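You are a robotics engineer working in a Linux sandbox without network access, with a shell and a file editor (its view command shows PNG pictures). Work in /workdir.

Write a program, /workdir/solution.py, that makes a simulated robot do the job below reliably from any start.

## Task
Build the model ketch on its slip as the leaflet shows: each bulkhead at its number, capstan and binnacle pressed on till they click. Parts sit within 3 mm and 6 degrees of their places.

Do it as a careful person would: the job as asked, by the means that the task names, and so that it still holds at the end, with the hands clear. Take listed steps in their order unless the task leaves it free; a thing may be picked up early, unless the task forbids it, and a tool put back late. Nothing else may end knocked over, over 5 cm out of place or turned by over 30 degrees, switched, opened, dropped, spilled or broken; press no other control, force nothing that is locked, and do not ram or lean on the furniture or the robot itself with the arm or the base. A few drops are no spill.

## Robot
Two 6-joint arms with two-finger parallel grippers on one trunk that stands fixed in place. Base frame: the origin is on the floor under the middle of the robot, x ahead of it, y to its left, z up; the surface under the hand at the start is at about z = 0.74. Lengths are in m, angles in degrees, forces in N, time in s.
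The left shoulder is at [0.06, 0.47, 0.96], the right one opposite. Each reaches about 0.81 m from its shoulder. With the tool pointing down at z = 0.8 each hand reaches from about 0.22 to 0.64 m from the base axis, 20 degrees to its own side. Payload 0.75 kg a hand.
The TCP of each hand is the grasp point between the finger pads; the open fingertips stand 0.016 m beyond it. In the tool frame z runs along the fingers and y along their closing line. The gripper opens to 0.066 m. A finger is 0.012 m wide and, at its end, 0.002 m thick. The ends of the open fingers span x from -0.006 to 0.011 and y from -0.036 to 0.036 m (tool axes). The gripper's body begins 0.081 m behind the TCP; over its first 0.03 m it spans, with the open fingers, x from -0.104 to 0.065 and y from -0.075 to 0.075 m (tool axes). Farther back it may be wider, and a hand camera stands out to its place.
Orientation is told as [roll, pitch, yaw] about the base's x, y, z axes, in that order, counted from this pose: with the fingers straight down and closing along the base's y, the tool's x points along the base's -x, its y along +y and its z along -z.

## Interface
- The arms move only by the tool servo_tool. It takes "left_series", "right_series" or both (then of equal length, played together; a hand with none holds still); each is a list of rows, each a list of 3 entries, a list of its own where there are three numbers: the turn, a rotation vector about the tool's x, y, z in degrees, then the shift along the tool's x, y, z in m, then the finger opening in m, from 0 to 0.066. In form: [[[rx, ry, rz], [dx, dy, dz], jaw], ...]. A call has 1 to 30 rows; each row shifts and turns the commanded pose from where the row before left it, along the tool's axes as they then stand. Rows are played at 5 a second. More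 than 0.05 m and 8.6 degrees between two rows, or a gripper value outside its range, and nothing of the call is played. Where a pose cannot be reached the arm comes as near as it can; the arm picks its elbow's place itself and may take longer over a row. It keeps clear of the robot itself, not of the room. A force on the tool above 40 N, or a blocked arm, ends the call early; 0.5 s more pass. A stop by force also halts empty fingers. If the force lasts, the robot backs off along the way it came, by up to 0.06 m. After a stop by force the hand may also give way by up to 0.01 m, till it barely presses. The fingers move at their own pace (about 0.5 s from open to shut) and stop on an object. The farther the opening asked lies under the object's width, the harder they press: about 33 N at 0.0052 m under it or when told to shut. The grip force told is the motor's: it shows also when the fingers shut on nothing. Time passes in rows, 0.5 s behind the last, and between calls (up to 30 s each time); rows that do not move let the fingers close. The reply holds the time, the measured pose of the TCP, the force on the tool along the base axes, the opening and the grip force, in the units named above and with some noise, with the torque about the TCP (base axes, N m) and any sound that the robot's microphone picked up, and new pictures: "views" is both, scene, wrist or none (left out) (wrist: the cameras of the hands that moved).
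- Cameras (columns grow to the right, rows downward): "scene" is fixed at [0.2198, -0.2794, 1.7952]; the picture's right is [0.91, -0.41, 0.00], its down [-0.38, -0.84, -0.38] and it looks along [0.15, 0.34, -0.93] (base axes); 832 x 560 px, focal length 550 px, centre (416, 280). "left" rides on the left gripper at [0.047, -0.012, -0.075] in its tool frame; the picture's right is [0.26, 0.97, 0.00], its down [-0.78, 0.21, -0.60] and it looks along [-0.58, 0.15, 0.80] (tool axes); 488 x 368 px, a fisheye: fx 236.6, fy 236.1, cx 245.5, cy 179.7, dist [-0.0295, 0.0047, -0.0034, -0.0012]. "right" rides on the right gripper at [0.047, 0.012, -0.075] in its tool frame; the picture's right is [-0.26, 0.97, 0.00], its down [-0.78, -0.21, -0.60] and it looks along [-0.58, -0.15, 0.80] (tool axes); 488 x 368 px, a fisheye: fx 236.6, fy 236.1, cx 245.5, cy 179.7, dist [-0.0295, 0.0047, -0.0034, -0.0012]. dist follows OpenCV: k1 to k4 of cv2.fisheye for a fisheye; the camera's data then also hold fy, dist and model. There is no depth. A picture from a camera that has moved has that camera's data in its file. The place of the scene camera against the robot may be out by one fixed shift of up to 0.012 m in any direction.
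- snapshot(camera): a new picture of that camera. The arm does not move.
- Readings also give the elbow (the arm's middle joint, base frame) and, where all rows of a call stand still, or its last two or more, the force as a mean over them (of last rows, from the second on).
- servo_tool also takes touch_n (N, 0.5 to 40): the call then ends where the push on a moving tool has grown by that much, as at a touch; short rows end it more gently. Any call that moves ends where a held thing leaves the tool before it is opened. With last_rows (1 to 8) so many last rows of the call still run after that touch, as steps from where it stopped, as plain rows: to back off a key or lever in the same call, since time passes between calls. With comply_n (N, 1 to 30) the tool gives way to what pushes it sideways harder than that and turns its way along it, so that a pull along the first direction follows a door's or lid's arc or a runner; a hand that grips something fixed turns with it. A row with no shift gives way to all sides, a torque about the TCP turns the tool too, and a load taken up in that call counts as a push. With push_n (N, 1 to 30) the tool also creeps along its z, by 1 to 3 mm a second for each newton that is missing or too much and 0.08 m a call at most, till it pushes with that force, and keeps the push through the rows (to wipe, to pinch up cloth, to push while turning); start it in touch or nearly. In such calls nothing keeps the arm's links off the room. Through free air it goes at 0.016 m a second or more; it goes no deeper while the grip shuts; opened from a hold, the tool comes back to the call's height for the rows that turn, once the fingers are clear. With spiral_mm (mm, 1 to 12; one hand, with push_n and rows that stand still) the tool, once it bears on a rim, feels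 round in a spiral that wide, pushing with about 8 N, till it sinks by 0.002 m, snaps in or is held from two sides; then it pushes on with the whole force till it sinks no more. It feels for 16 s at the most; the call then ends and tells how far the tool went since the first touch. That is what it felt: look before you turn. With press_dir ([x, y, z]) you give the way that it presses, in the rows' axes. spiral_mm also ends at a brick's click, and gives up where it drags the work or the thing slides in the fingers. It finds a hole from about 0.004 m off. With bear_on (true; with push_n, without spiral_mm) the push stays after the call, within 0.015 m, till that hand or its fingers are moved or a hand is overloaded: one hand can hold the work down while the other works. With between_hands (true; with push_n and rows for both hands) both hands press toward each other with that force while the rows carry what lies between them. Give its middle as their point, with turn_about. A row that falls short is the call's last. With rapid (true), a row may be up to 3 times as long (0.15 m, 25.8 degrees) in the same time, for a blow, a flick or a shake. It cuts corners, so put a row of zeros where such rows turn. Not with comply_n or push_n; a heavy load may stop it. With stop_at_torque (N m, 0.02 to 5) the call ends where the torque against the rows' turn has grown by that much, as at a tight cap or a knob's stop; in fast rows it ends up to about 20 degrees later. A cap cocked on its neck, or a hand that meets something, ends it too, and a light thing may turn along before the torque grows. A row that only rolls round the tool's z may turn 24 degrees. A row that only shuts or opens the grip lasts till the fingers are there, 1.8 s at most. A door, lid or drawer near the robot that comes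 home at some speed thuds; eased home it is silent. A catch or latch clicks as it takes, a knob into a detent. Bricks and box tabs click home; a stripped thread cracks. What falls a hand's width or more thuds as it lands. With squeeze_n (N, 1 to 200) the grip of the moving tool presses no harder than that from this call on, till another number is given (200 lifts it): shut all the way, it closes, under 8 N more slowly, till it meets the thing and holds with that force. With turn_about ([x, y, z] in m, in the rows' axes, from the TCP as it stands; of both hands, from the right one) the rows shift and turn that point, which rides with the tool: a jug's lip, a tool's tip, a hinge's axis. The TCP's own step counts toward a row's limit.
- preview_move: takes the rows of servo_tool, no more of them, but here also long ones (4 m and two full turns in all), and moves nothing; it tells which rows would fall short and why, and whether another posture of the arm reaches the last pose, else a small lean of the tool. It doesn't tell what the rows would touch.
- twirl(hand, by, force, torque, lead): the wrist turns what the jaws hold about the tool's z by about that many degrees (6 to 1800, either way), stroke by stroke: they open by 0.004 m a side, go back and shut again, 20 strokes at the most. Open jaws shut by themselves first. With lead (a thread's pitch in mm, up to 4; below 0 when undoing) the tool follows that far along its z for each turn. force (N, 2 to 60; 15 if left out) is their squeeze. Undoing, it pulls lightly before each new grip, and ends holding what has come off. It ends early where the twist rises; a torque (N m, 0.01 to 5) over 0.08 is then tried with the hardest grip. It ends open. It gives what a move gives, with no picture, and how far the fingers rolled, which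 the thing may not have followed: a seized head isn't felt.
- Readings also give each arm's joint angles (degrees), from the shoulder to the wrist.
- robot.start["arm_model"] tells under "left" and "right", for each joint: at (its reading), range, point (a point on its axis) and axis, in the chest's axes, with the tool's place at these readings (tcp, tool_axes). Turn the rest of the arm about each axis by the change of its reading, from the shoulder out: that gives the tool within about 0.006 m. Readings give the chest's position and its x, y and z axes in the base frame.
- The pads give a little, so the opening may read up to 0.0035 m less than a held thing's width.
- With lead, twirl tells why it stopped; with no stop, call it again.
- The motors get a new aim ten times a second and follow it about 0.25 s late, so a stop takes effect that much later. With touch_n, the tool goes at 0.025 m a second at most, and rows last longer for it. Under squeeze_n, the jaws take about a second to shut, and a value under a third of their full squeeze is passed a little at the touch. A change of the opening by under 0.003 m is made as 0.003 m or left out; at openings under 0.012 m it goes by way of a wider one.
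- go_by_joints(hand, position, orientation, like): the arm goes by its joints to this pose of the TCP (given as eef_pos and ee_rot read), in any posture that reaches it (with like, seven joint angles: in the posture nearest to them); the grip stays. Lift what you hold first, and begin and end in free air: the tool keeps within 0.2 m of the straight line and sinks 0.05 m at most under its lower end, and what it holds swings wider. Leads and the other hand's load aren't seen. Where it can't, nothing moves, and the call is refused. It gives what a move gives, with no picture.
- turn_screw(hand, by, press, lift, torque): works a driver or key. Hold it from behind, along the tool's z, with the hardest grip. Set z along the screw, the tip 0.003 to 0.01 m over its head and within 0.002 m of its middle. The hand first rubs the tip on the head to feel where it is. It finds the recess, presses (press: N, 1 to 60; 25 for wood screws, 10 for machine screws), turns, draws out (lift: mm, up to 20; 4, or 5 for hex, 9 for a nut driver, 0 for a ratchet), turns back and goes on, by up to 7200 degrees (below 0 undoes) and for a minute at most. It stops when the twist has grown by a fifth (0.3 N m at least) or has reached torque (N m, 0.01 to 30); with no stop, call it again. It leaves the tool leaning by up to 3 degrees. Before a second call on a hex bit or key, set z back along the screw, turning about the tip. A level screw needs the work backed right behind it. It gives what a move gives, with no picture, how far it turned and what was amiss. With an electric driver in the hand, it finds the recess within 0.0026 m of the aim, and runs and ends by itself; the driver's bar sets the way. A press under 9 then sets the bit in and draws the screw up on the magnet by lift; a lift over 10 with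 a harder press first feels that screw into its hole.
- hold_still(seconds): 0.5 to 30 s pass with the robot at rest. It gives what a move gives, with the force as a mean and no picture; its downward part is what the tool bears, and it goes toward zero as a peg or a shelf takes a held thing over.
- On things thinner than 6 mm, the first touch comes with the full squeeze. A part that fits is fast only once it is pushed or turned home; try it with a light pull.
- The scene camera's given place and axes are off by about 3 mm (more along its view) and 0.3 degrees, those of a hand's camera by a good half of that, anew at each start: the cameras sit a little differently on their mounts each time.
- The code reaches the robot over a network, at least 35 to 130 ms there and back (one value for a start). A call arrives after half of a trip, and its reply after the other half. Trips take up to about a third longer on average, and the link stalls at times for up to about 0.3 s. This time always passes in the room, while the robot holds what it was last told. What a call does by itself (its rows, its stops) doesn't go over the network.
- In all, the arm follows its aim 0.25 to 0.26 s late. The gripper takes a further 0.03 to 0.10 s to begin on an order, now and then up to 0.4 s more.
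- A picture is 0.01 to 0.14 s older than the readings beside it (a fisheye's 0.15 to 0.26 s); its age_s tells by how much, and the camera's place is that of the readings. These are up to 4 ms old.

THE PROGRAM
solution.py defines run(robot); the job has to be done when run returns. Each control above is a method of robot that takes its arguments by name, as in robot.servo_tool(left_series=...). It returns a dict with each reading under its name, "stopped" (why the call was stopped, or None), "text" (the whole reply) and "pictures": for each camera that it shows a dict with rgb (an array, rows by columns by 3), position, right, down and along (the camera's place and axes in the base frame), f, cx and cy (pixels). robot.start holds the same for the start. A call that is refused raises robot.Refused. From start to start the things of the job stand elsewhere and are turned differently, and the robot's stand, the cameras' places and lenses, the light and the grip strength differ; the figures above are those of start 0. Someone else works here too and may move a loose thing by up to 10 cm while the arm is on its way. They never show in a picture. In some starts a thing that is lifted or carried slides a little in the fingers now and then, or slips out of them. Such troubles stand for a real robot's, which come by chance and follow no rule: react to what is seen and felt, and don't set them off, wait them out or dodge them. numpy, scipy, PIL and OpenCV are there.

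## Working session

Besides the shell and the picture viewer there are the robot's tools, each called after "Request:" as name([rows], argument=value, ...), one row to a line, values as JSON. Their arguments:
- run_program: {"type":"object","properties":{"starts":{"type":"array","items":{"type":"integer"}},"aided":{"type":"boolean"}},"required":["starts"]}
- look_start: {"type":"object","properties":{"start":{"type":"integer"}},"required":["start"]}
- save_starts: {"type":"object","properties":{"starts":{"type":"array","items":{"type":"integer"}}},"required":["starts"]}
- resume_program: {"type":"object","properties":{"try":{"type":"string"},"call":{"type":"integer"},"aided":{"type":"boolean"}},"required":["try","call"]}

Start 0 reads:
time_s: 0.0
left_eef_pos: [0.4519, 0.338, 1.0181]
left_ee_rot: [0.3, 0.7, -0.1]
left_wrist_force: [-0.2, 0.4, 0.3]
left_wrist_torque: [0.01, 0.01, -0.02]
left_width: 0.066
left_grasp_force: 0.0
left_joint angles: [18.7, 11.3, 0.0, 83.5, -0.1, 86.1, 18.5]
left_elbow: [0.171, 0.4331, 1.2429]
right_eef_pos: [0.2837, -0.0615, 1.051]
right_ee_rot: [-0.7, 0.3, 0.0]
right_wrist_force: [-0.7, -0.8, -0.5]
right_wrist_torque: [0.01, 0.02, 0.01]
right_width: 0.066
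right_grasp_force: 0.1
right_joint angles: [61.3, 22.7, 0.0, 60.2, 0.0, 97.9, 61.2]
right_elbow: [0.142, -0.3198, 1.2139]
chest position: [0.0, 0.0001, 0.96]
chest axes: [[1.0, -0.0002, 0.0], [0.0002, 1.0, 0.0], [0.0, 0.0, 1.0]]
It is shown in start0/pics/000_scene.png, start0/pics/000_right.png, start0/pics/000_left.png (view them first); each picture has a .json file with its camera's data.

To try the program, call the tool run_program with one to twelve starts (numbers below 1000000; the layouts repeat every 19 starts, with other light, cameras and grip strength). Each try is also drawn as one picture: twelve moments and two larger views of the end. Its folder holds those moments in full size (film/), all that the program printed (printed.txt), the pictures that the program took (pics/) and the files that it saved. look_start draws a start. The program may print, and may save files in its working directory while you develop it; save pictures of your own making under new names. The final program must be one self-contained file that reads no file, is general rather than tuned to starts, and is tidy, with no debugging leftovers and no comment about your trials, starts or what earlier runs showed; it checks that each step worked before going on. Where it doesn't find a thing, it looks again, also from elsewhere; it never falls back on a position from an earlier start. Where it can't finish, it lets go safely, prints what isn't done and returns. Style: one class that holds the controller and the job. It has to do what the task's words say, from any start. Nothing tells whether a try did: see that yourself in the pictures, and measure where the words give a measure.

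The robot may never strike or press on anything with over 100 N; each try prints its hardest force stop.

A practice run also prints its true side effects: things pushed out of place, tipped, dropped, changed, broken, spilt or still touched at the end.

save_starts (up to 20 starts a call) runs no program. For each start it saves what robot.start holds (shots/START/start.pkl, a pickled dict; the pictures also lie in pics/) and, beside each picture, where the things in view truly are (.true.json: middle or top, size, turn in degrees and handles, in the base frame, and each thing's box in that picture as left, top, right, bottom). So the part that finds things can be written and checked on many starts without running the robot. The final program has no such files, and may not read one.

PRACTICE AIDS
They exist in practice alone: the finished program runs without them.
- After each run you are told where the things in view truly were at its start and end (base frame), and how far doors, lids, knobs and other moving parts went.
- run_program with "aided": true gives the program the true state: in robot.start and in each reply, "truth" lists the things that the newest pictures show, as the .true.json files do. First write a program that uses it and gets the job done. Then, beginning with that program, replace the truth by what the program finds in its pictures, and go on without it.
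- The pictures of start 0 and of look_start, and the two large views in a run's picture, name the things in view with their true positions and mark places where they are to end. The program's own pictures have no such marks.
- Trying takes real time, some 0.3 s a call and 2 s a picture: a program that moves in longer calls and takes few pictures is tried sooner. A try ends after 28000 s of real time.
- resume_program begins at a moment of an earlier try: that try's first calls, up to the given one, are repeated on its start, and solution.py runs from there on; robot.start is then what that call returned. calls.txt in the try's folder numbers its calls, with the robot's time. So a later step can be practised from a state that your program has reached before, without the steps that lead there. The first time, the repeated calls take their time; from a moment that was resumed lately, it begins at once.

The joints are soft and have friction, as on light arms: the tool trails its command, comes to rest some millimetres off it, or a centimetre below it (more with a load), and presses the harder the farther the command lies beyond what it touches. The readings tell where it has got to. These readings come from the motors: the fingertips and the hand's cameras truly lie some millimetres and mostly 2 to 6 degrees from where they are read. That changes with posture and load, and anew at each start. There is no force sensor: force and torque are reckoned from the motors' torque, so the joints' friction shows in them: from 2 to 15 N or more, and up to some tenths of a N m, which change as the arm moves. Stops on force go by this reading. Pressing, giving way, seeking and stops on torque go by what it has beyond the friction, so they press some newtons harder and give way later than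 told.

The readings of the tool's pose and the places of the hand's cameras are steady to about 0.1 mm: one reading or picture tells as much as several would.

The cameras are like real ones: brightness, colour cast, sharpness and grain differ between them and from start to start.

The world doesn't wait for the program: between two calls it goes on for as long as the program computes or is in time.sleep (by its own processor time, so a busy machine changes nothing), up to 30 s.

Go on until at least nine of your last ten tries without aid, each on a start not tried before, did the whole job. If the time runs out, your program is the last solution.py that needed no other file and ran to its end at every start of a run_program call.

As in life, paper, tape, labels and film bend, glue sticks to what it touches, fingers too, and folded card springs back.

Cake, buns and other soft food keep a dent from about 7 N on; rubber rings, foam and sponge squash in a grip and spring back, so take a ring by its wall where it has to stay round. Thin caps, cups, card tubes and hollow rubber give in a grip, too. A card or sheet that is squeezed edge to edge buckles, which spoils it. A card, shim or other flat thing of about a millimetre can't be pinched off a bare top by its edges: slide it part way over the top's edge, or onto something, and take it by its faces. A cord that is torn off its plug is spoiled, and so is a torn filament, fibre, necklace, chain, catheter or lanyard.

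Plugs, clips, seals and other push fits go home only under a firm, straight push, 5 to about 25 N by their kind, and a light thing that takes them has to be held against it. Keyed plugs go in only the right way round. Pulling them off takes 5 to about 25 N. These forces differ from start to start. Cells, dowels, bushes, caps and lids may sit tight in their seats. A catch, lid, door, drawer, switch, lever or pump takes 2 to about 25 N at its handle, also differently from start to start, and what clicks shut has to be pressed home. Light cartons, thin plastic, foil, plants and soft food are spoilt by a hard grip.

```bash
cd /workdir; ls -laR . | head -60; cat start0/pics/*.json; nproc; free -g
```

```text
.:
total 16
drwxr-xr-x  4 agent agent 4096 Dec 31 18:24 .
drwxr-xr-x 22 root  root  4096 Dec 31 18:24 ..
drwxr-xr-x  2 agent agent 4096 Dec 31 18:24 pics
drwxr-xr-x  3 agent agent 4096 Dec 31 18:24 start0

./pics:
total 8
drwxr-xr-x 2 agent agent 4096 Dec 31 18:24 .
drwxr-xr-x 4 agent agent 4096 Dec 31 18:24 ..

./start0:
total 12
drwxr-xr-x 3 agent agent 4096 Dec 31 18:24 .
drwxr-xr-x 4 agent agent 4096 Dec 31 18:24 ..
drwxr-xr-x 2 agent agent 4096 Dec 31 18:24 pics

./start0/pics:
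total 1136
drwxr-xr-x 2 agent agent   4096 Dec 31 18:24 .
drwxr-xr-x 3 agent agent   4096 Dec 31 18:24 ..
-rw-r--r-- 1 agent agent    276 Jan  1  1970 000_left.json
-rw-r--r-- 1 agent agent 241788 Jan  1  1970 000_left.png
-rw-r--r-- 1 agent agent    278 Jan  1  1970 000_right.json
-rw-r--r-- 1 agent agent 294381 Jan  1  1970 000_right.png
-rw-r--r-- 1 agent agent    199 Jan  1  1970 000_scene.json
-rw-r--r-- 1 agent agent 598641 Jan  1  1970 000_scene.png
{"position": [0.4059, 0.3246, 1.0937], "right": [-0.2538, 0.9672, 0.0102], "down": [0.7833, 0.1994, 0.5887], "along": [0.5673, 0.1574, -0.8083], "f": 236.6, "cx": 245.5, "cy": 179.7, "fy": 236.1, "dist": [-0.0295, 0.0047, -0.0034, -0.0012], "model": "fisheye", "age_s": 0.207}{"position": [0.2372, -0.0485, 1.1265], "right": [0.2562, 0.9666, -0.0119], "down": [0.7795, -0.1994, 0.5939], "along": [0.5716, -0.1614, -0.8045], "f": 236.6, "cx": 245.5, "cy": 179.7, "fy": 236.1, "dist": [-0.0295, 0.0047, -0.0034, -0.0012], "model": "fisheye", "age_s": 0.18}{"position": [0.2198, -0.2794, 1.7952], "right": [0.9119, -0.4104, 0.0], "down": [-0.3802, -0.8448, -0.3766], "along": [0.1546, 0.3434, -0.9264], "f": 549.8, "cx": 416.0, "cy": 280.0, "age_s": 0.045}2
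               total        used        free      shared  buff/cache   available
Mem:               3           0           3           0           0           3
Swap:              0           0           0
```

View /workdir/start0/pics/000_scene.png

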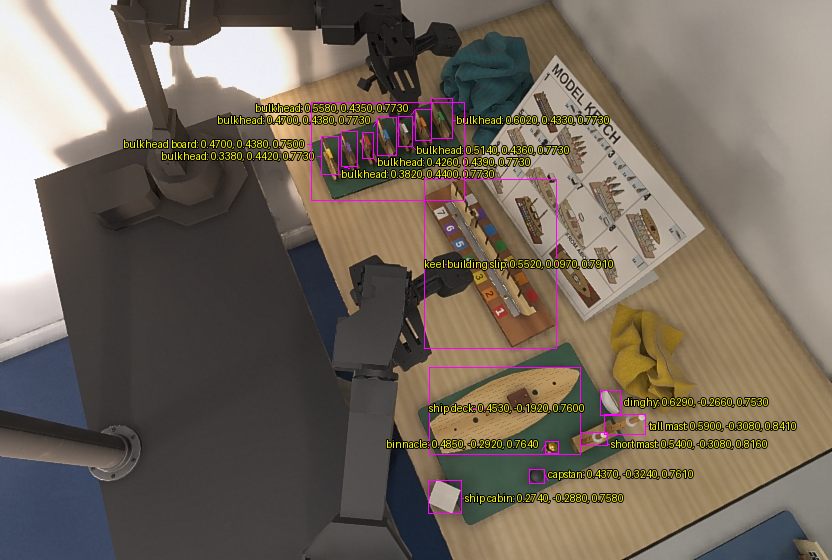

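View /workdir/start0/pics/000_right.png

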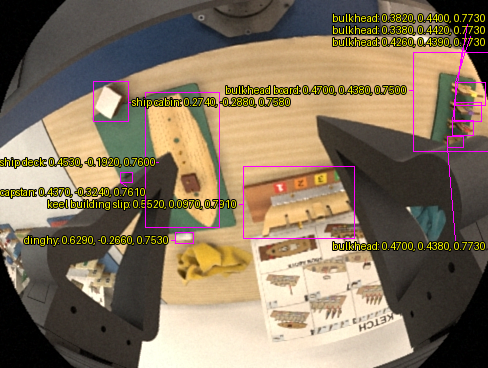

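View /workdir/start0/pics/000_left.png

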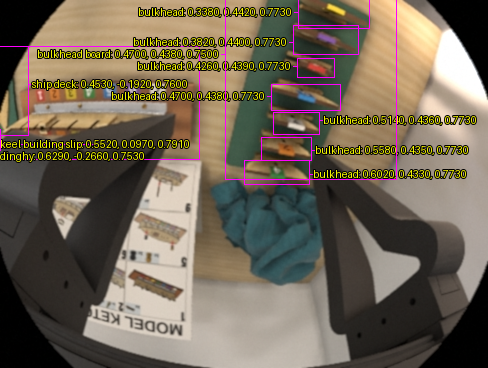

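Request:
save_starts(starts=[0,1,2,3,4,5,6,7,8,9,10,11,12,13,14,15,16,17,18])

```text
shots/0: start.pkl, pics/000_scene.true.json, pics/000_right.true.json, pics/000_left.true.json
shots/1: start.pkl, pics/000_scene.true.json, pics/000_right.true.json, pics/000_left.true.json
shots/2: start.pkl, pics/000_scene.true.json, pics/000_right.true.json, pics/000_left.true.json
shots/3: start.pkl, pics/000_scene.true.json, pics/000_right.true.json, pics/000_left.true.json
shots/4: start.pkl, pics/000_scene.true.json, pics/000_right.true.json, pics/000_left.true.json
shots/5: start.pkl, pics/000_scene.true.json, pics/000_right.true.json, pics/000_left.true.json
shots/6: start.pkl, pics/000_scene.true.json, pics/000_right.true.json, pics/000_left.true.json
shots/7: start.pkl, pics/000_scene.true.json, pics/000_right.true.json, pics/000_left.true.json
shots/8: start.pkl, pics/000_scene.true.json, pics/000_right.true.json, pics/000_left.true.json
shots/9: start.pkl, pics/000_scene.true.json, pics/000_right.true.json, pics/000_left.true.json
shots/10: start.pkl, pics/000_scene.true.json, pics/000_right.true.json, pics/000_left.true.json
shots/11: start.pkl, pics/000_scene.true.json, pics/000_right.true.json, pics/000_left.true.json
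shots/12: start.pkl, pics/000_scene.true.json, pics/000_right.true.json, pics/000_left.true.json
shots/13: start.pkl, pics/000_scene.true.json, pics/000_right.true.json, pics/000_left.true.json
shots/14: start.pkl, pics/000_scene.true.json, pics/000_right.true.json, pics/000_left.true.json
shots/15: start.pkl, pics/000_scene.true.json, pics/000_right.true.json, pics/000_left.true.json
shots/16: start.pkl, pics/000_scene.true.json, pics/000_right.true.json, pics/000_left.true.json
shots/17: start.pkl, pics/000_scene.true.json, pics/000_right.true.json, pics/000_left.true.json
shots/18: start.pkl, pics/000_scene.true.json, pics/000_right.true.json, pics/000_left.true.json
```

```bash
cd /workdir; ls -R shots/0; cat shots/0/pics/000_scene.true.json; echo; python3 -c "
import pickle
d=pickle.load(open('shots/0/start.pkl','rb'))
for k,v in d.items():
    if k=='pictures':
        for c,p in v.items(): print(c,{a:(b if a!='rgb' else b.shape) for a,b in p.items()})
    else: print(k,':',v)
"; python3 -V; python3 -c "
import cv2,scipy,numpy;print(cv2.__version__,scipy.__version__,numpy.__version__)"; pip list 2>/dev/null
```

```text
shots/0:
pics
start.pkl

shots/0/pics:
000_left.json
000_left.png
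000_left.true.json
000_right.json
000_right.png
000_right.true.json
000_scene.json
000_scene.png
000_scene.true.json
{"time_s": 0.0, "things": [{"name": "keel building slip", "centre": [0.552, 0.097, 0.791], "size": [0.38, 0.1, 0.102], "yaw": -87.0, "tilt": 0, "foot_top_z": [0.74, 0.842], "box": [424, 179, 556, 348]}, {"name": "bulkhead", "centre": [0.426, 0.439, 0.773], "size": [0.006, 0.05, 0.05], "yaw": -2.0, "tilt": 0, "foot_top_z": [0.748, 0.798], "box": [362, 132, 373, 158]}, {"name": "bulkhead", "centre": [0.558, 0.435, 0.773], "size": [0.006, 0.08, 0.05], "yaw": -2.0, "tilt": 0, "foot_top_z": [0.748, 0.798], "box": [415, 109, 431, 140]}, {"name": "bulkhead", "centre": [0.338, 0.442, 0.773], "size": [0.006, 0.098, 0.05], "yaw": -2.0, "tilt": 0, "foot_top_z": [0.748, 0.798], "box": [321, 136, 338, 174]}, {"name": "bulkhead", "centre": [0.602, 0.433, 0.773], "size": [0.006, 0.106, 0.05], "yaw": -2.0, "tilt": 0, "foot_top_z": [0.748, 0.798], "box": [431, 98, 452, 138]}, {"name": "bulkhead", "centre": [0.47, 0.438, 0.773], "size": [0.006, 0.102, 0.05], "yaw": -2.0, "tilt": 0, "foot_top_z": [0.748, 0.798], "box": [377, 117, 396, 155]}, {"name": "bulkhead", "centre": [0.382, 0.44, 0.773], "size": [0.006, 0.09, 0.05], "yaw": -2.0, "tilt": 0, "foot_top_z": [0.748, 0.798], "box": [341, 131, 357, 166]}, {"name": "bulkhead", "centre": [0.514, 0.436, 0.773], "size": [0.006, 0.07, 0.05], "yaw": -2.0, "tilt": 0, "foot_top_z": [0.748, 0.798], "box": [398, 116, 412, 146]}, {"name": "ship deck", "centre": [0.453, -0.192, 0.76], "size": [0.304, 0.106, 0.024], "yaw": 0.0, "tilt": 0, "foot_top_z": [0.748, 0.772], "box": [429, 367, 580, 454]}, {"name": "ship cabin", "centre": [0.274, -0.288, 0.758], "size": [0.045, 0.041, 0.026], "yaw": -47.0, "tilt": 11, "foot_top_z": [0.74, 0.777],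 "box": [428, 480, 461, 513]}, {"name": "dinghy", "centre": [0.629, -0.266, 0.753], "size": [0.047, 0.025, 0.016], "yaw": -90.0, "tilt": 25, "foot_top_z": [0.74, 0.766], "box": [600, 390, 620, 415]}, {"name": "short mast", "centre": [0.54, -0.308, 0.816], "size": [0.017, 0.017, 0.136], "yaw": -90.0, "tilt": 0, "foot_top_z": [0.748, 0.884], "box": [580, 432, 607, 445]}, {"name": "tall mast", "centre": [0.59, -0.308, 0.841], "size": [0.017, 0.017, 0.186], "yaw": -90.0, "tilt": 0, "foot_top_z": [0.748, 0.934], "box": [604, 414, 645, 434]}, {"name": "capstan", "centre": [0.437, -0.324, 0.761], "size": [0.022, 0.022, 0.026], "yaw": -90.0, "tilt": 0, "foot_top_z": [0.748, 0.774], "box": [529, 469, 544, 483]}, {"name": "binnacle", "centre": [0.485, -0.292, 0.764], "size": [0.018, 0.018, 0.032], "yaw": -90.0, "tilt": 0, "foot_top_z": [0.748, 0.78], "box": [545, 441, 558, 453]}, {"name": "bulkhead board", "centre": [0.47, 0.438, 0.75], "size": [0.16, 0.32, 0.021], "yaw": -92.0, "tilt": 0, "foot_top_z": [0.74, 0.761], "box": [311, 102, 464, 200]}]}
stopped : None
text : time_s: 0.0
left_eef_pos: [0.4519, 0.338, 1.0181]
left_ee_rot: [0.3, 0.7, -0.1]
left_wrist_force: [-0.2, 0.4, 0.3]
left_wrist_torque: [0.01, 0.01, -0.02]
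left_width: 0.066
left_grasp_force: 0.0
left_joint angles: [18.7, 11.3, 0.0, 83.5, -0.1, 86.1, 18.5]
left_elbow: [0.171, 0.4331, 1.2429]
right_eef_pos: [0.2837, -0.0615, 1.051]
right_ee_rot: [-0.7, 0.3, 0.0]
right_wrist_force: [-0.7, -0.8, -0.5]
right_wrist_torque: [0.01, 0.02, 0.01]
right_width: 0.066
right_grasp_force: 0.1
right_joint angles: [61.3, 22.7, 0.0, 60.2, 0.0, 97.9, 61.2]
right_elbow: [0.142, -0.3198, 1.2139]
chest position: [0.0, 0.0001, 0.96]
chest axes: [[1.0, -0.0002, 0.0], [0.0002, 1.0, 0.0], [0.0, 0.0, 1.0]]
time_s : 0.0
left_eef_pos : [0.4519, 0.338, 1.0181]
left_ee_rot : [0.3, 0.7, -0.1]
left_wrist_force : [-0.2, 0.4, 0.3]
left_wrist_torque : [0.01, 0.01, -0.02]
left_width : 0.066
left_grasp_force : 0.0
left_joint angles : [18.7, 11.3, 0.0, 83.5, -0.1, 86.1, 18.5]
left_elbow : [0.171, 0.4331, 1.2429]
right_eef_pos : [0.2837, -0.0615, 1.051]
right_ee_rot : [-0.7, 0.3, 0.0]
right_wrist_force : [-0.7, -0.8, -0.5]
right_wrist_torque : [0.01, 0.02, 0.01]
right_width : 0.066
right_grasp_force : 0.1
right_joint angles : [61.3, 22.7, 0.0, 60.2, 0.0, 97.9, 61.2]
right_elbow : [0.142, -0.3198, 1.2139]
chest position : [0.0, 0.0001, 0.96]
chest axes : [[1.0, -0.0002, 0.0], [0.0002, 1.0, 0.0], [0.0, 0.0, 1.0]]
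scene {'position': array([ 0.2198, -0.2794,  1.7952]), 'right': array([ 0.9119, -0.4104,  0.    ]), 'down': array([-0.3802, -0.8448, -0.3766]), 'along': array([ 0.1546,  0.3434, -0.9264]), 'f': 549.8, 'cx': 416.0, 'cy': 280.0, 'age_s': 0.045, 'rgb': (560, 832, 3)}
right {'position': array([ 0.2372, -0.0485,  1.1265]), 'right': array([ 0.2562,  0.9666, -0.0119]), 'down': array([ 0.7795, -0.1994,  0.5939]), 'along': array([ 0.5716, -0.1614, -0.8045]), 'f': 236.6, 'cx': 245.5, 'cy': 179.7, 'fy': 236.1, 'dist': array([-0.0295,  0.0047, -0.0034, -0.0012]), 'model': 'fisheye', 'age_s': 0.18, 'rgb': (368, 488, 3)}
left {'position': array([0.4059, 0.3246, 1.0937]), 'right': array([-0.2538,  0.9672,  0.0102]), 'down': array([0.7833, 0.1994, 0.5887]), 'along': array([ 0.5673,  0.1574, -0.8083]), 'f': 236.6, 'cx': 245.5, 'cy': 179.7, 'fy': 236.1, 'dist': array([-0.0295,  0.0047, -0.0034, -0.0012]), 'model': 'fisheye', 'age_s': 0.207, 'rgb': (368, 488, 3)}
arm_model : {'left': {'at': [18.66, 11.26, 0.0, 83.46, -0.08, 86.05, 18.53], 'range': [[-175.0, 175.0], [-104.0, 70.0], [0.0, 0.0], [2.0, 178.0], [-175.0, 175.0], [-105.0, 126.0], [-175.0, 175.0]], 'point': [[0.06, 0.47, -0.048], [0.06, 0.47, 0.0], [0.06, 0.47, 0.0], [0.1709, 0.4326, 0.2826], [0.3597, 0.3688, 0.2661], [0.4541, 0.3369, 0.2579], [0.4528, 0.3375, 0.1532]], 'axis': [[0.0, 0.0, -1.0], [0.3199, 0.9474, 0.0], [0.0, 0.0, 0.0], [0.3199, 0.9474, 0.0], [-0.9442, 0.3189, 0.0823], [0.3201, 0.9474, 0.0014], [0.0123, -0.0057, 0.9999]], 'slides': [False, False, False, False, False, False, False], 'tcp': [0.4517, 0.338, 0.0582], 'tool_axes': [[-0.9999, 0.0016, 0.0115], [0.0016, 1.0, 0.0057], [-0.0115, 0.0057, -0.9999]]}, 'right': {'at': [61.33, 22.72, 0.0, 60.17, -0.02, 97.9, 61.25], 'range': [[-175.0, 175.0], [-104.0, 70.0], [0.0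, 0.0], [2.0, 178.0], [-175.0, 175.0], [-105.0, 126.0], [-175.0, 175.0]], 'point': [[0.06, -0.47, -0.0481], [0.06, -0.47, 0.0], [0.06, -0.47, 0.0], [0.142, -0.3201, 0.2537], [0.2372, -0.146, 0.2785], [0.2848, -0.059, 0.2908], [0.2841, -0.0602, 0.1861]], 'axis': [[0.0, 0.0, 1.0], [-0.8774, 0.4798, 0.0], [0.0, 0.0, 0.0], [-0.8774, 0.4798, 0.0], [0.4761, 0.8706, 0.1237], [-0.8773, 0.4799, -0.0003], [-0.0064, -0.0124, -0.9999]], 'slides': [False, False, False, False, False, False, False], 'tcp': [0.2836, -0.0614, 0.0911], 'tool_axes': [[-1.0, -0.0005, 0.0056], [-0.0006, 0.9999, -0.0123], [-0.0056, -0.0124, -0.9999]]}}
Python 3.13.15
4.12.0 1.16.1 2.3.5
```

```bash
cd /workdir; mkdir -p v; python3 -c "
import pickle,cv2,numpy as np
d=pickle.load(open('shots/0/start.pkl','rb'))
im=d['pictures']['scene']['rgb'][:,:,::-1]
cv2.imwrite('v/a.png',cv2.resize(im[30:340,440:720],None,fx=4,fy=4,interpolation=cv2.INTER_CUBIC))
cv2.imwrite('v/b.png',cv2.resize(im[320:540,400:700],None,fx=4,fy=4,interpolation=cv2.INTER_CUBIC))
cv2.imwrite('v/c.png',cv2.resize(im[80:360,290:580],None,fx=4,fy=4,interpolation=cv2.INTER_CUBIC))
"
```

```text
(no output)
```

View /workdir/v/a.png

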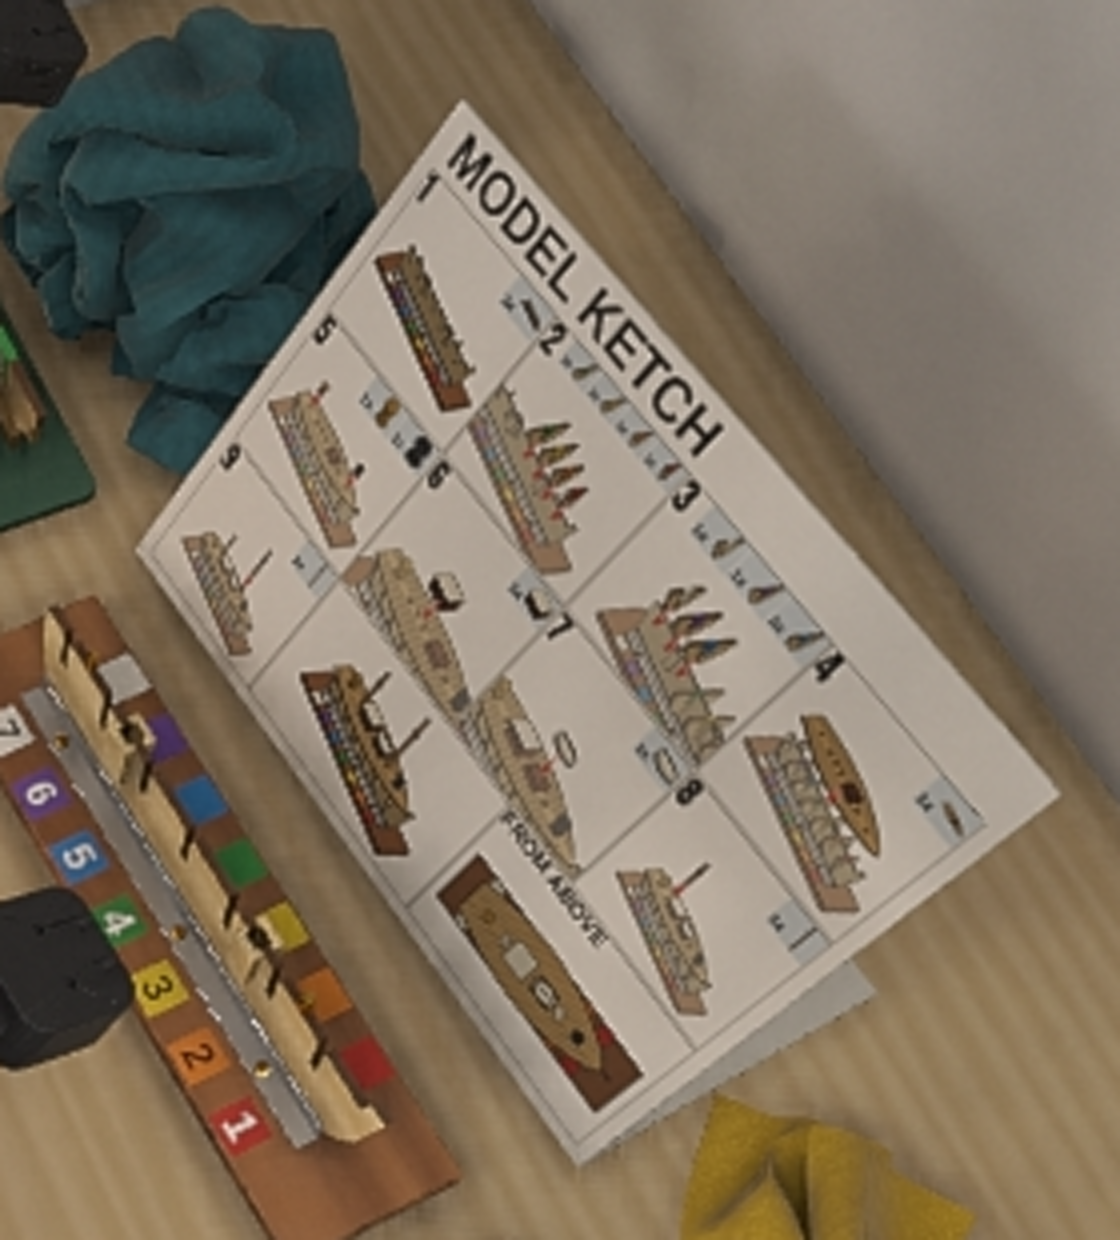

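View /workdir/v/b.png

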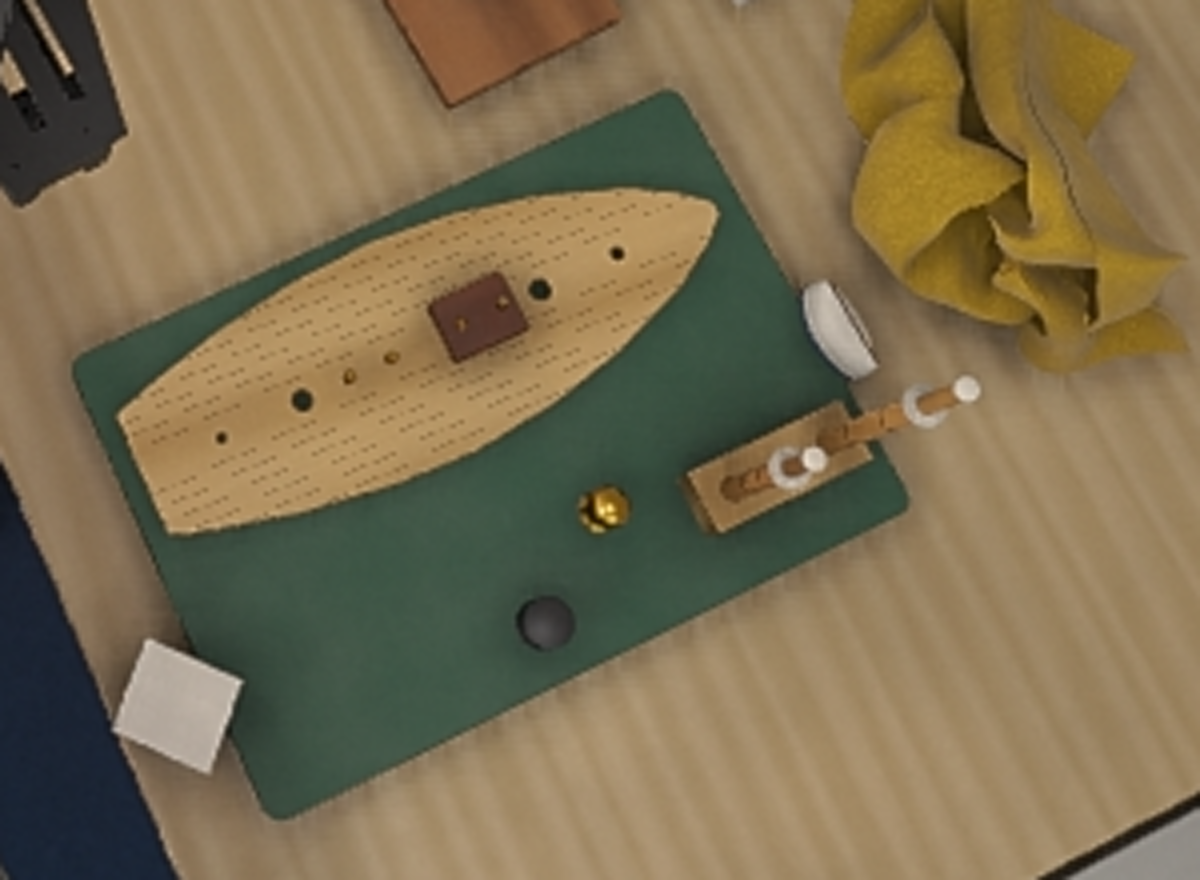

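View /workdir/v/c.png

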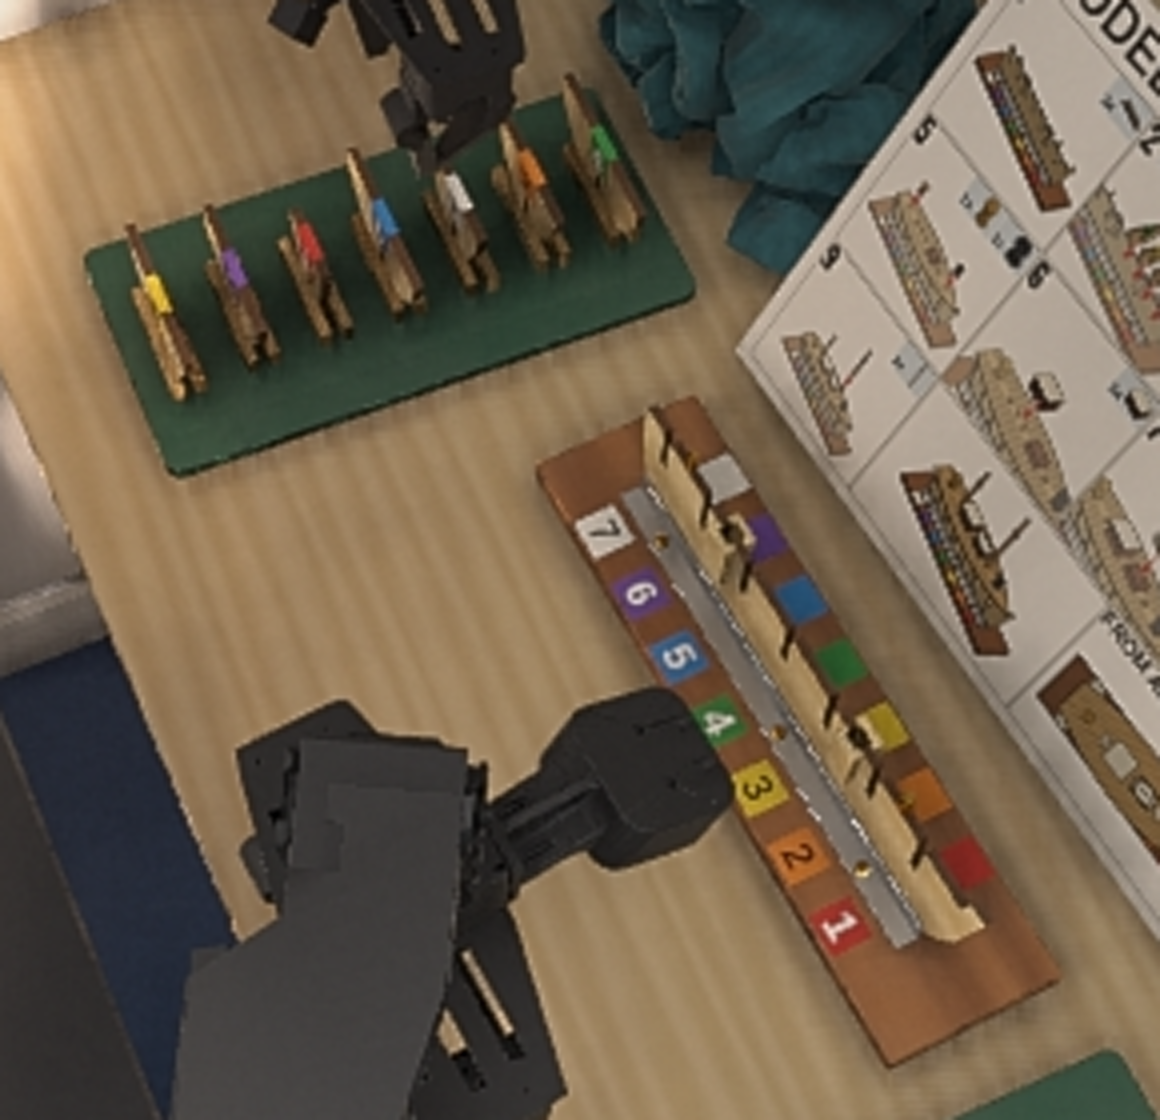

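```bash
cd /workdir; python3 -c "
import pickle,cv2,numpy as np,json
ims=[]
for s in range(19):
    d=pickle.load(open(f'shots/{s}/start.pkl','rb'))
    im=d['pictures']['scene']['rgb'][:,:,::-1].copy()
    cv2.putText(im,str(s),(10,40),0,1.4,(0,0,255),3)
    ims.append(im)
ims.append(ims[0]*0)
for k in range(5):
    a=ims[4*k:4*k+4]
    cv2.imwrite(f'v/m{k}.png',np.vstack([np.hstack(a[:2]),np.hstack(a[2:])]))
for s in range(19):
    t=json.load(open(f'shots/{s}/pics/000_scene.true.json'))['things']
    d=pickle.load(open(f'shots/{s}/start.pkl','rb'))
    print(s,d['left_eef_pos'],d['right_eef_pos'],d['pictures']['scene']['position'],d['pictures']['scene']['f'],d['chest position'])
    for x in t:
        if x['name']!='bulkhead': print('    ',x['name'],x['centre'],x['yaw'],x['tilt'],x['foot_top_z'])
" > v/list.txt; head -100 v/list.txt
```

```text
0 [0.4519, 0.338, 1.0181] [0.2837, -0.0615, 1.051] [ 0.2198 -0.2794  1.7952] 549.8 [0.0, 0.0001, 0.96]
     keel building slip [0.552, 0.097, 0.791] -87.0 0 [0.74, 0.842]
     ship deck [0.453, -0.192, 0.76] 0.0 0 [0.748, 0.772]
     ship cabin [0.274, -0.288, 0.758] -47.0 11 [0.74, 0.777]
     dinghy [0.629, -0.266, 0.753] -90.0 25 [0.74, 0.766]
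     short mast [0.54, -0.308, 0.816] -90.0 0 [0.748, 0.884]
     tall mast [0.59, -0.308, 0.841] -90.0 0 [0.748, 0.934]
     capstan [0.437, -0.324, 0.761] -90.0 0 [0.748, 0.774]
     binnacle [0.485, -0.292, 0.764] -90.0 0 [0.748, 0.78]
     bulkhead board [0.47, 0.438, 0.75] -92.0 0 [0.74, 0.761]
1 [0.3264, 0.1371, 0.9987] [0.3293, -0.1309, 1.0102] [-0.0177  0.1816  2.1851] 769.3 [0.0001, -0.0, 0.9602]
     keel building slip [0.515, 0.043, 0.791] -96.0 0 [0.74, 0.842]
     ship deck [0.46, -0.234, 0.76] 2.0 0 [0.748, 0.772]
     ship cabin [0.302, -0.358, 0.761] -25.0 0 [0.748, 0.774]
     dinghy [0.446, -0.352, 0.756] 64.0 0 [0.748, 0.764]
     short mast [0.551, -0.348, 0.816] -88.0 0 [0.748, 0.884]
     tall mast [0.601, -0.346, 0.841] -88.0 0 [0.748, 0.934]
     capstan [0.499, -0.365, 0.761] -122.0 0 [0.748, 0.774]
     binnacle [0.58, -0.397, 0.753] -92.0 125 [0.736, 0.77]
     ship fittings board [0.464, -0.282, 0.755] -88.0 0 [0.74, 0.77]
2 [0.2608, 0.1277, 1.0945] [0.3367, -0.108, 1.0404] [ 0.1992 -0.2861  1.8077] 544.7 [-0.0001, -0.0001, 0.9599]
     keel building slip [0.475, 0.065, 0.791] 102.0 0 [0.74, 0.842]
     ship deck [0.453, -0.242, 0.76] 0.0 0 [0.748, 0.772]
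     ship cabin [0.385, -0.372, 0.761] -160.0 0 [0.748, 0.774]
     dinghy [0.31, -0.41, 0.753] -167.0 23 [0.738, 0.767]
     short mast [0.54, -0.358, 0.816] -90.0 0 [0.748, 0.884]
     tall mast [0.59, -0.358, 0.841] -90.0 0 [0.748, 0.934]
     capstan [0.452, -0.433, 0.751] -5.0 90 [0.737, 0.764]
     binnacle [0.516, -0.413, 0.749] -15.0 90 [0.74, 0.758]
     ship fittings board [0.455, -0.29, 0.755] -90.0 0 [0.74, 0.77]
3 [0.3533, 0.223, 1.0082] [0.2786, -0.0817, 1.0535] [0.1999 0.1166 1.8761] 435.3 [0.0002, 0.0, 0.96]
     keel building slip [0.509, 0.045, 0.791] -88.0 0 [0.74, 0.842]
     ship deck [0.457, -0.226, 0.76] 1.0 0 [0.748, 0.772]
     ship cabin [0.298, -0.379, 0.761] 43.0 0 [0.748, 0.774]
     dinghy [0.392, -0.341, 0.756] -89.0 0 [0.748, 0.764]
     short mast [0.545, -0.342, 0.816] -89.0 0 [0.748, 0.884]
     tall mast [0.595, -0.341, 0.841] -89.0 0 [0.748, 0.934]
     capstan [0.462, -0.412, 0.753] 167.0 0 [0.74, 0.766]
     binnacle [0.508, -0.415, 0.749] -86.0 88 [0.737, 0.761]
     bulkhead board [0.47, 0.396, 0.75] -101.0 0 [0.74, 0.761]
4 [0.3081, 0.1752, 1.0675] [0.3384, -0.1036, 1.0231] [0.0404 0.1102 2.2121] 769.3 [-0.0001, -0.0, 0.96]
     keel building slip [0.561, 0.032, 0.791] -88.0 0 [0.74, 0.842]
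     ship deck [0.453, -0.242, 0.76] 0.0 0 [0.748, 0.772]
     ship cabin [0.274, -0.334, 0.758] 80.0 13 [0.74, 0.776]
     dinghy [0.387, -0.356, 0.756] -90.0 0 [0.748, 0.764]
     short mast [0.54, -0.358, 0.816] -90.0 0 [0.748, 0.884]
     tall mast [0.59, -0.358, 0.841] -90.0 0 [0.748, 0.934]
     capstan [0.479, -0.372, 0.761] -132.0 0 [0.748, 0.774]
     binnacle [0.578, -0.414, 0.749] 141.0 90 [0.74, 0.758]
     ship fittings board [0.455, -0.29, 0.755] -90.0 0 [0.74, 0.77]
5 [0.3786, 0.1781, 0.9728] [0.3476, -0.0635, 0.9719] [0.2234 0.0877 1.8609] 684.8 [-0.0, -0.0, 0.9601]
     keel building slip [0.614, 0.097, 0.791] -91.0 0 [0.74, 0.842]
     ship deck [0.556, -0.186, 0.76] -1.0 0 [0.748, 0.772]
     ship cabin [0.377, -0.309, 0.758] 157.0 12 [0.74, 0.777]
     dinghy [0.487, -0.298, 0.756] -91.0 0 [0.748, 0.764]
     short mast [0.64, -0.304, 0.816] -91.0 0 [0.748, 0.884]
     tall mast [0.69, -0.305, 0.841] -91.0 0 [0.748, 0.934]
     capstan [0.557, -0.369, 0.751] 1.0 90 [0.737, 0.764]
     binnacle [0.608, -0.351, 0.753] -79.0 126 [0.737, 0.77]
     ship fittings board [0.557, -0.234, 0.755] -91.0 0 [0.74, 0.77]
6 [0.3722, 0.1907, 1.0] [0.3374, -0.1053, 1.0128] [0.0949 0.294  1.8358] 620.9 [-0.0001, 0.0, 0.9597]
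     keel building slip [0.499, 0.03, 0.791] -87.0 0 [0.74, 0.842]
     ship deck [0.45, -0.248, 0.76] -1.0 0 [0.748, 0.772]
     ship cabin [0.277, -0.394, 0.759] -50.0 14 [0.739, 0.779]
     dinghy [0.382, -0.41, 0.755] -72.0 20 [0.739, 0.772]
     short mast [0.536, -0.365, 0.816] -91.0 0 [0.748, 0.884]
     tall mast [0.586, -0.366, 0.841] -91.0 0 [0.748, 0.934]
     capstan [0.433, -0.38, 0.761] -91.0 0 [0.748, 0.774]
     binnacle [0.605, -0.414, 0.753] -61.0 126 [0.734, 0.773]
     bulkhead board [0.486, 0.375, 0.75] -90.0 0 [0.74, 0.761]
7 [0.3622, 0.2086, 1.0176] [0.3389, -0.1004, 1.0039] [-1.4000e-03 -1.1190e-01  1.8414e+00] 537.3 [-0.0002, -0.0, 0.9599]
     keel building slip [0.418, 0.085, 0.791] -89.0 0 [0.74, 0.842]
     ship deck [0.408, -0.215, 0.76] -3.0 0 [0.748, 0.772]
     ship cabin [0.248, -0.35, 0.761] 36.0 0 [0.748, 0.774]
     dinghy [0.354, -0.297, 0.756] -179.0 0 [0.748, 0.764]
     short mast [0.488, -0.336, 0.816] -93.0 0 [0.748, 0.884]
     tall mast [0.538, -0.339, 0.841] -93.0 0 [0.748, 0.934]
     capstan [0.402, -0.297, 0.761] -93.0 0 [0.748, 0.774]
     binnacle [0.453, -0.331, 0.757] -89.0 90 [0.748, 0.766]
     ship fittings board [0.407, -0.263, 0.755] -93.0 0 [0.74, 0.77]
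8 [0.3509, 0.2282, 1.0849] [0.349, -0.0588, 0.9717] [0.2082 0.1416 1.8668] 615.1 [-0.0, -0.0, 0.9599]
     keel building slip [0.462, 0.099, 0.791] -74.0 0 [0.74, 0.842]
     ship deck [0.453, -0.192, 0.76] 0.0 0 [0.748, 0.772]
     ship cabin [0.305, -0.354, 0.76] -22.0 18 [0.739, 0.781]
     dinghy [0.38, -0.294, 0.756] 93.0 0 [0.748, 0.764]
     short mast [0.54, -0.308, 0.816] -90.0 0 [0.748, 0.884]
     tall mast [0.59, -0.308, 0.841] -90.0 0 [0.748, 0.934]
     capstan [0.411, -0.38, 0.751] 12.0 90 [0.737, 0.764]
     binnacle [0.475, -0.363, 0.752] -70.0 112 [0.737, 0.767]
     ship fittings board [0.455, -0.24, 0.755] -90.0 0 [0.74, 0.77]
9 [0.3738, 0.1886, 1.0283] [0.2725, -0.0981, 1.082] [0.1959 0.2409 1.8492] 485.1 [0.0001, -0.0002, 0.96]
     keel building slip [0.539, 0.054, 0.791] -93.0 0 [0.74, 0.842]
     ship deck [0.435, -0.244, 0.76] 1.0 0 [0.748, 0.772]
     ship cabin [0.298, -0.373, 0.761] -18.0 0 [0.748, 0.774]
     dinghy [0.37, -0.359, 0.756] -89.0 0 [0.748, 0.764]
     short mast [0.523, -0.359, 0.816] -89.0 0 [0.748, 0.884]
     tall mast [0.573, -0.358, 0.841] -89.0 0 [0.748, 0.934]
     capstan [0.421, -0.376, 0.761] -89.0 0 [0.748, 0.774]
     binnacle [0.508, -0.435, 0.749] 116.0 88 [0.737, 0.761]
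     bulkhead board [0.451, 0.395, 0.75] -84.0 0 [0.74, 0.761]
```

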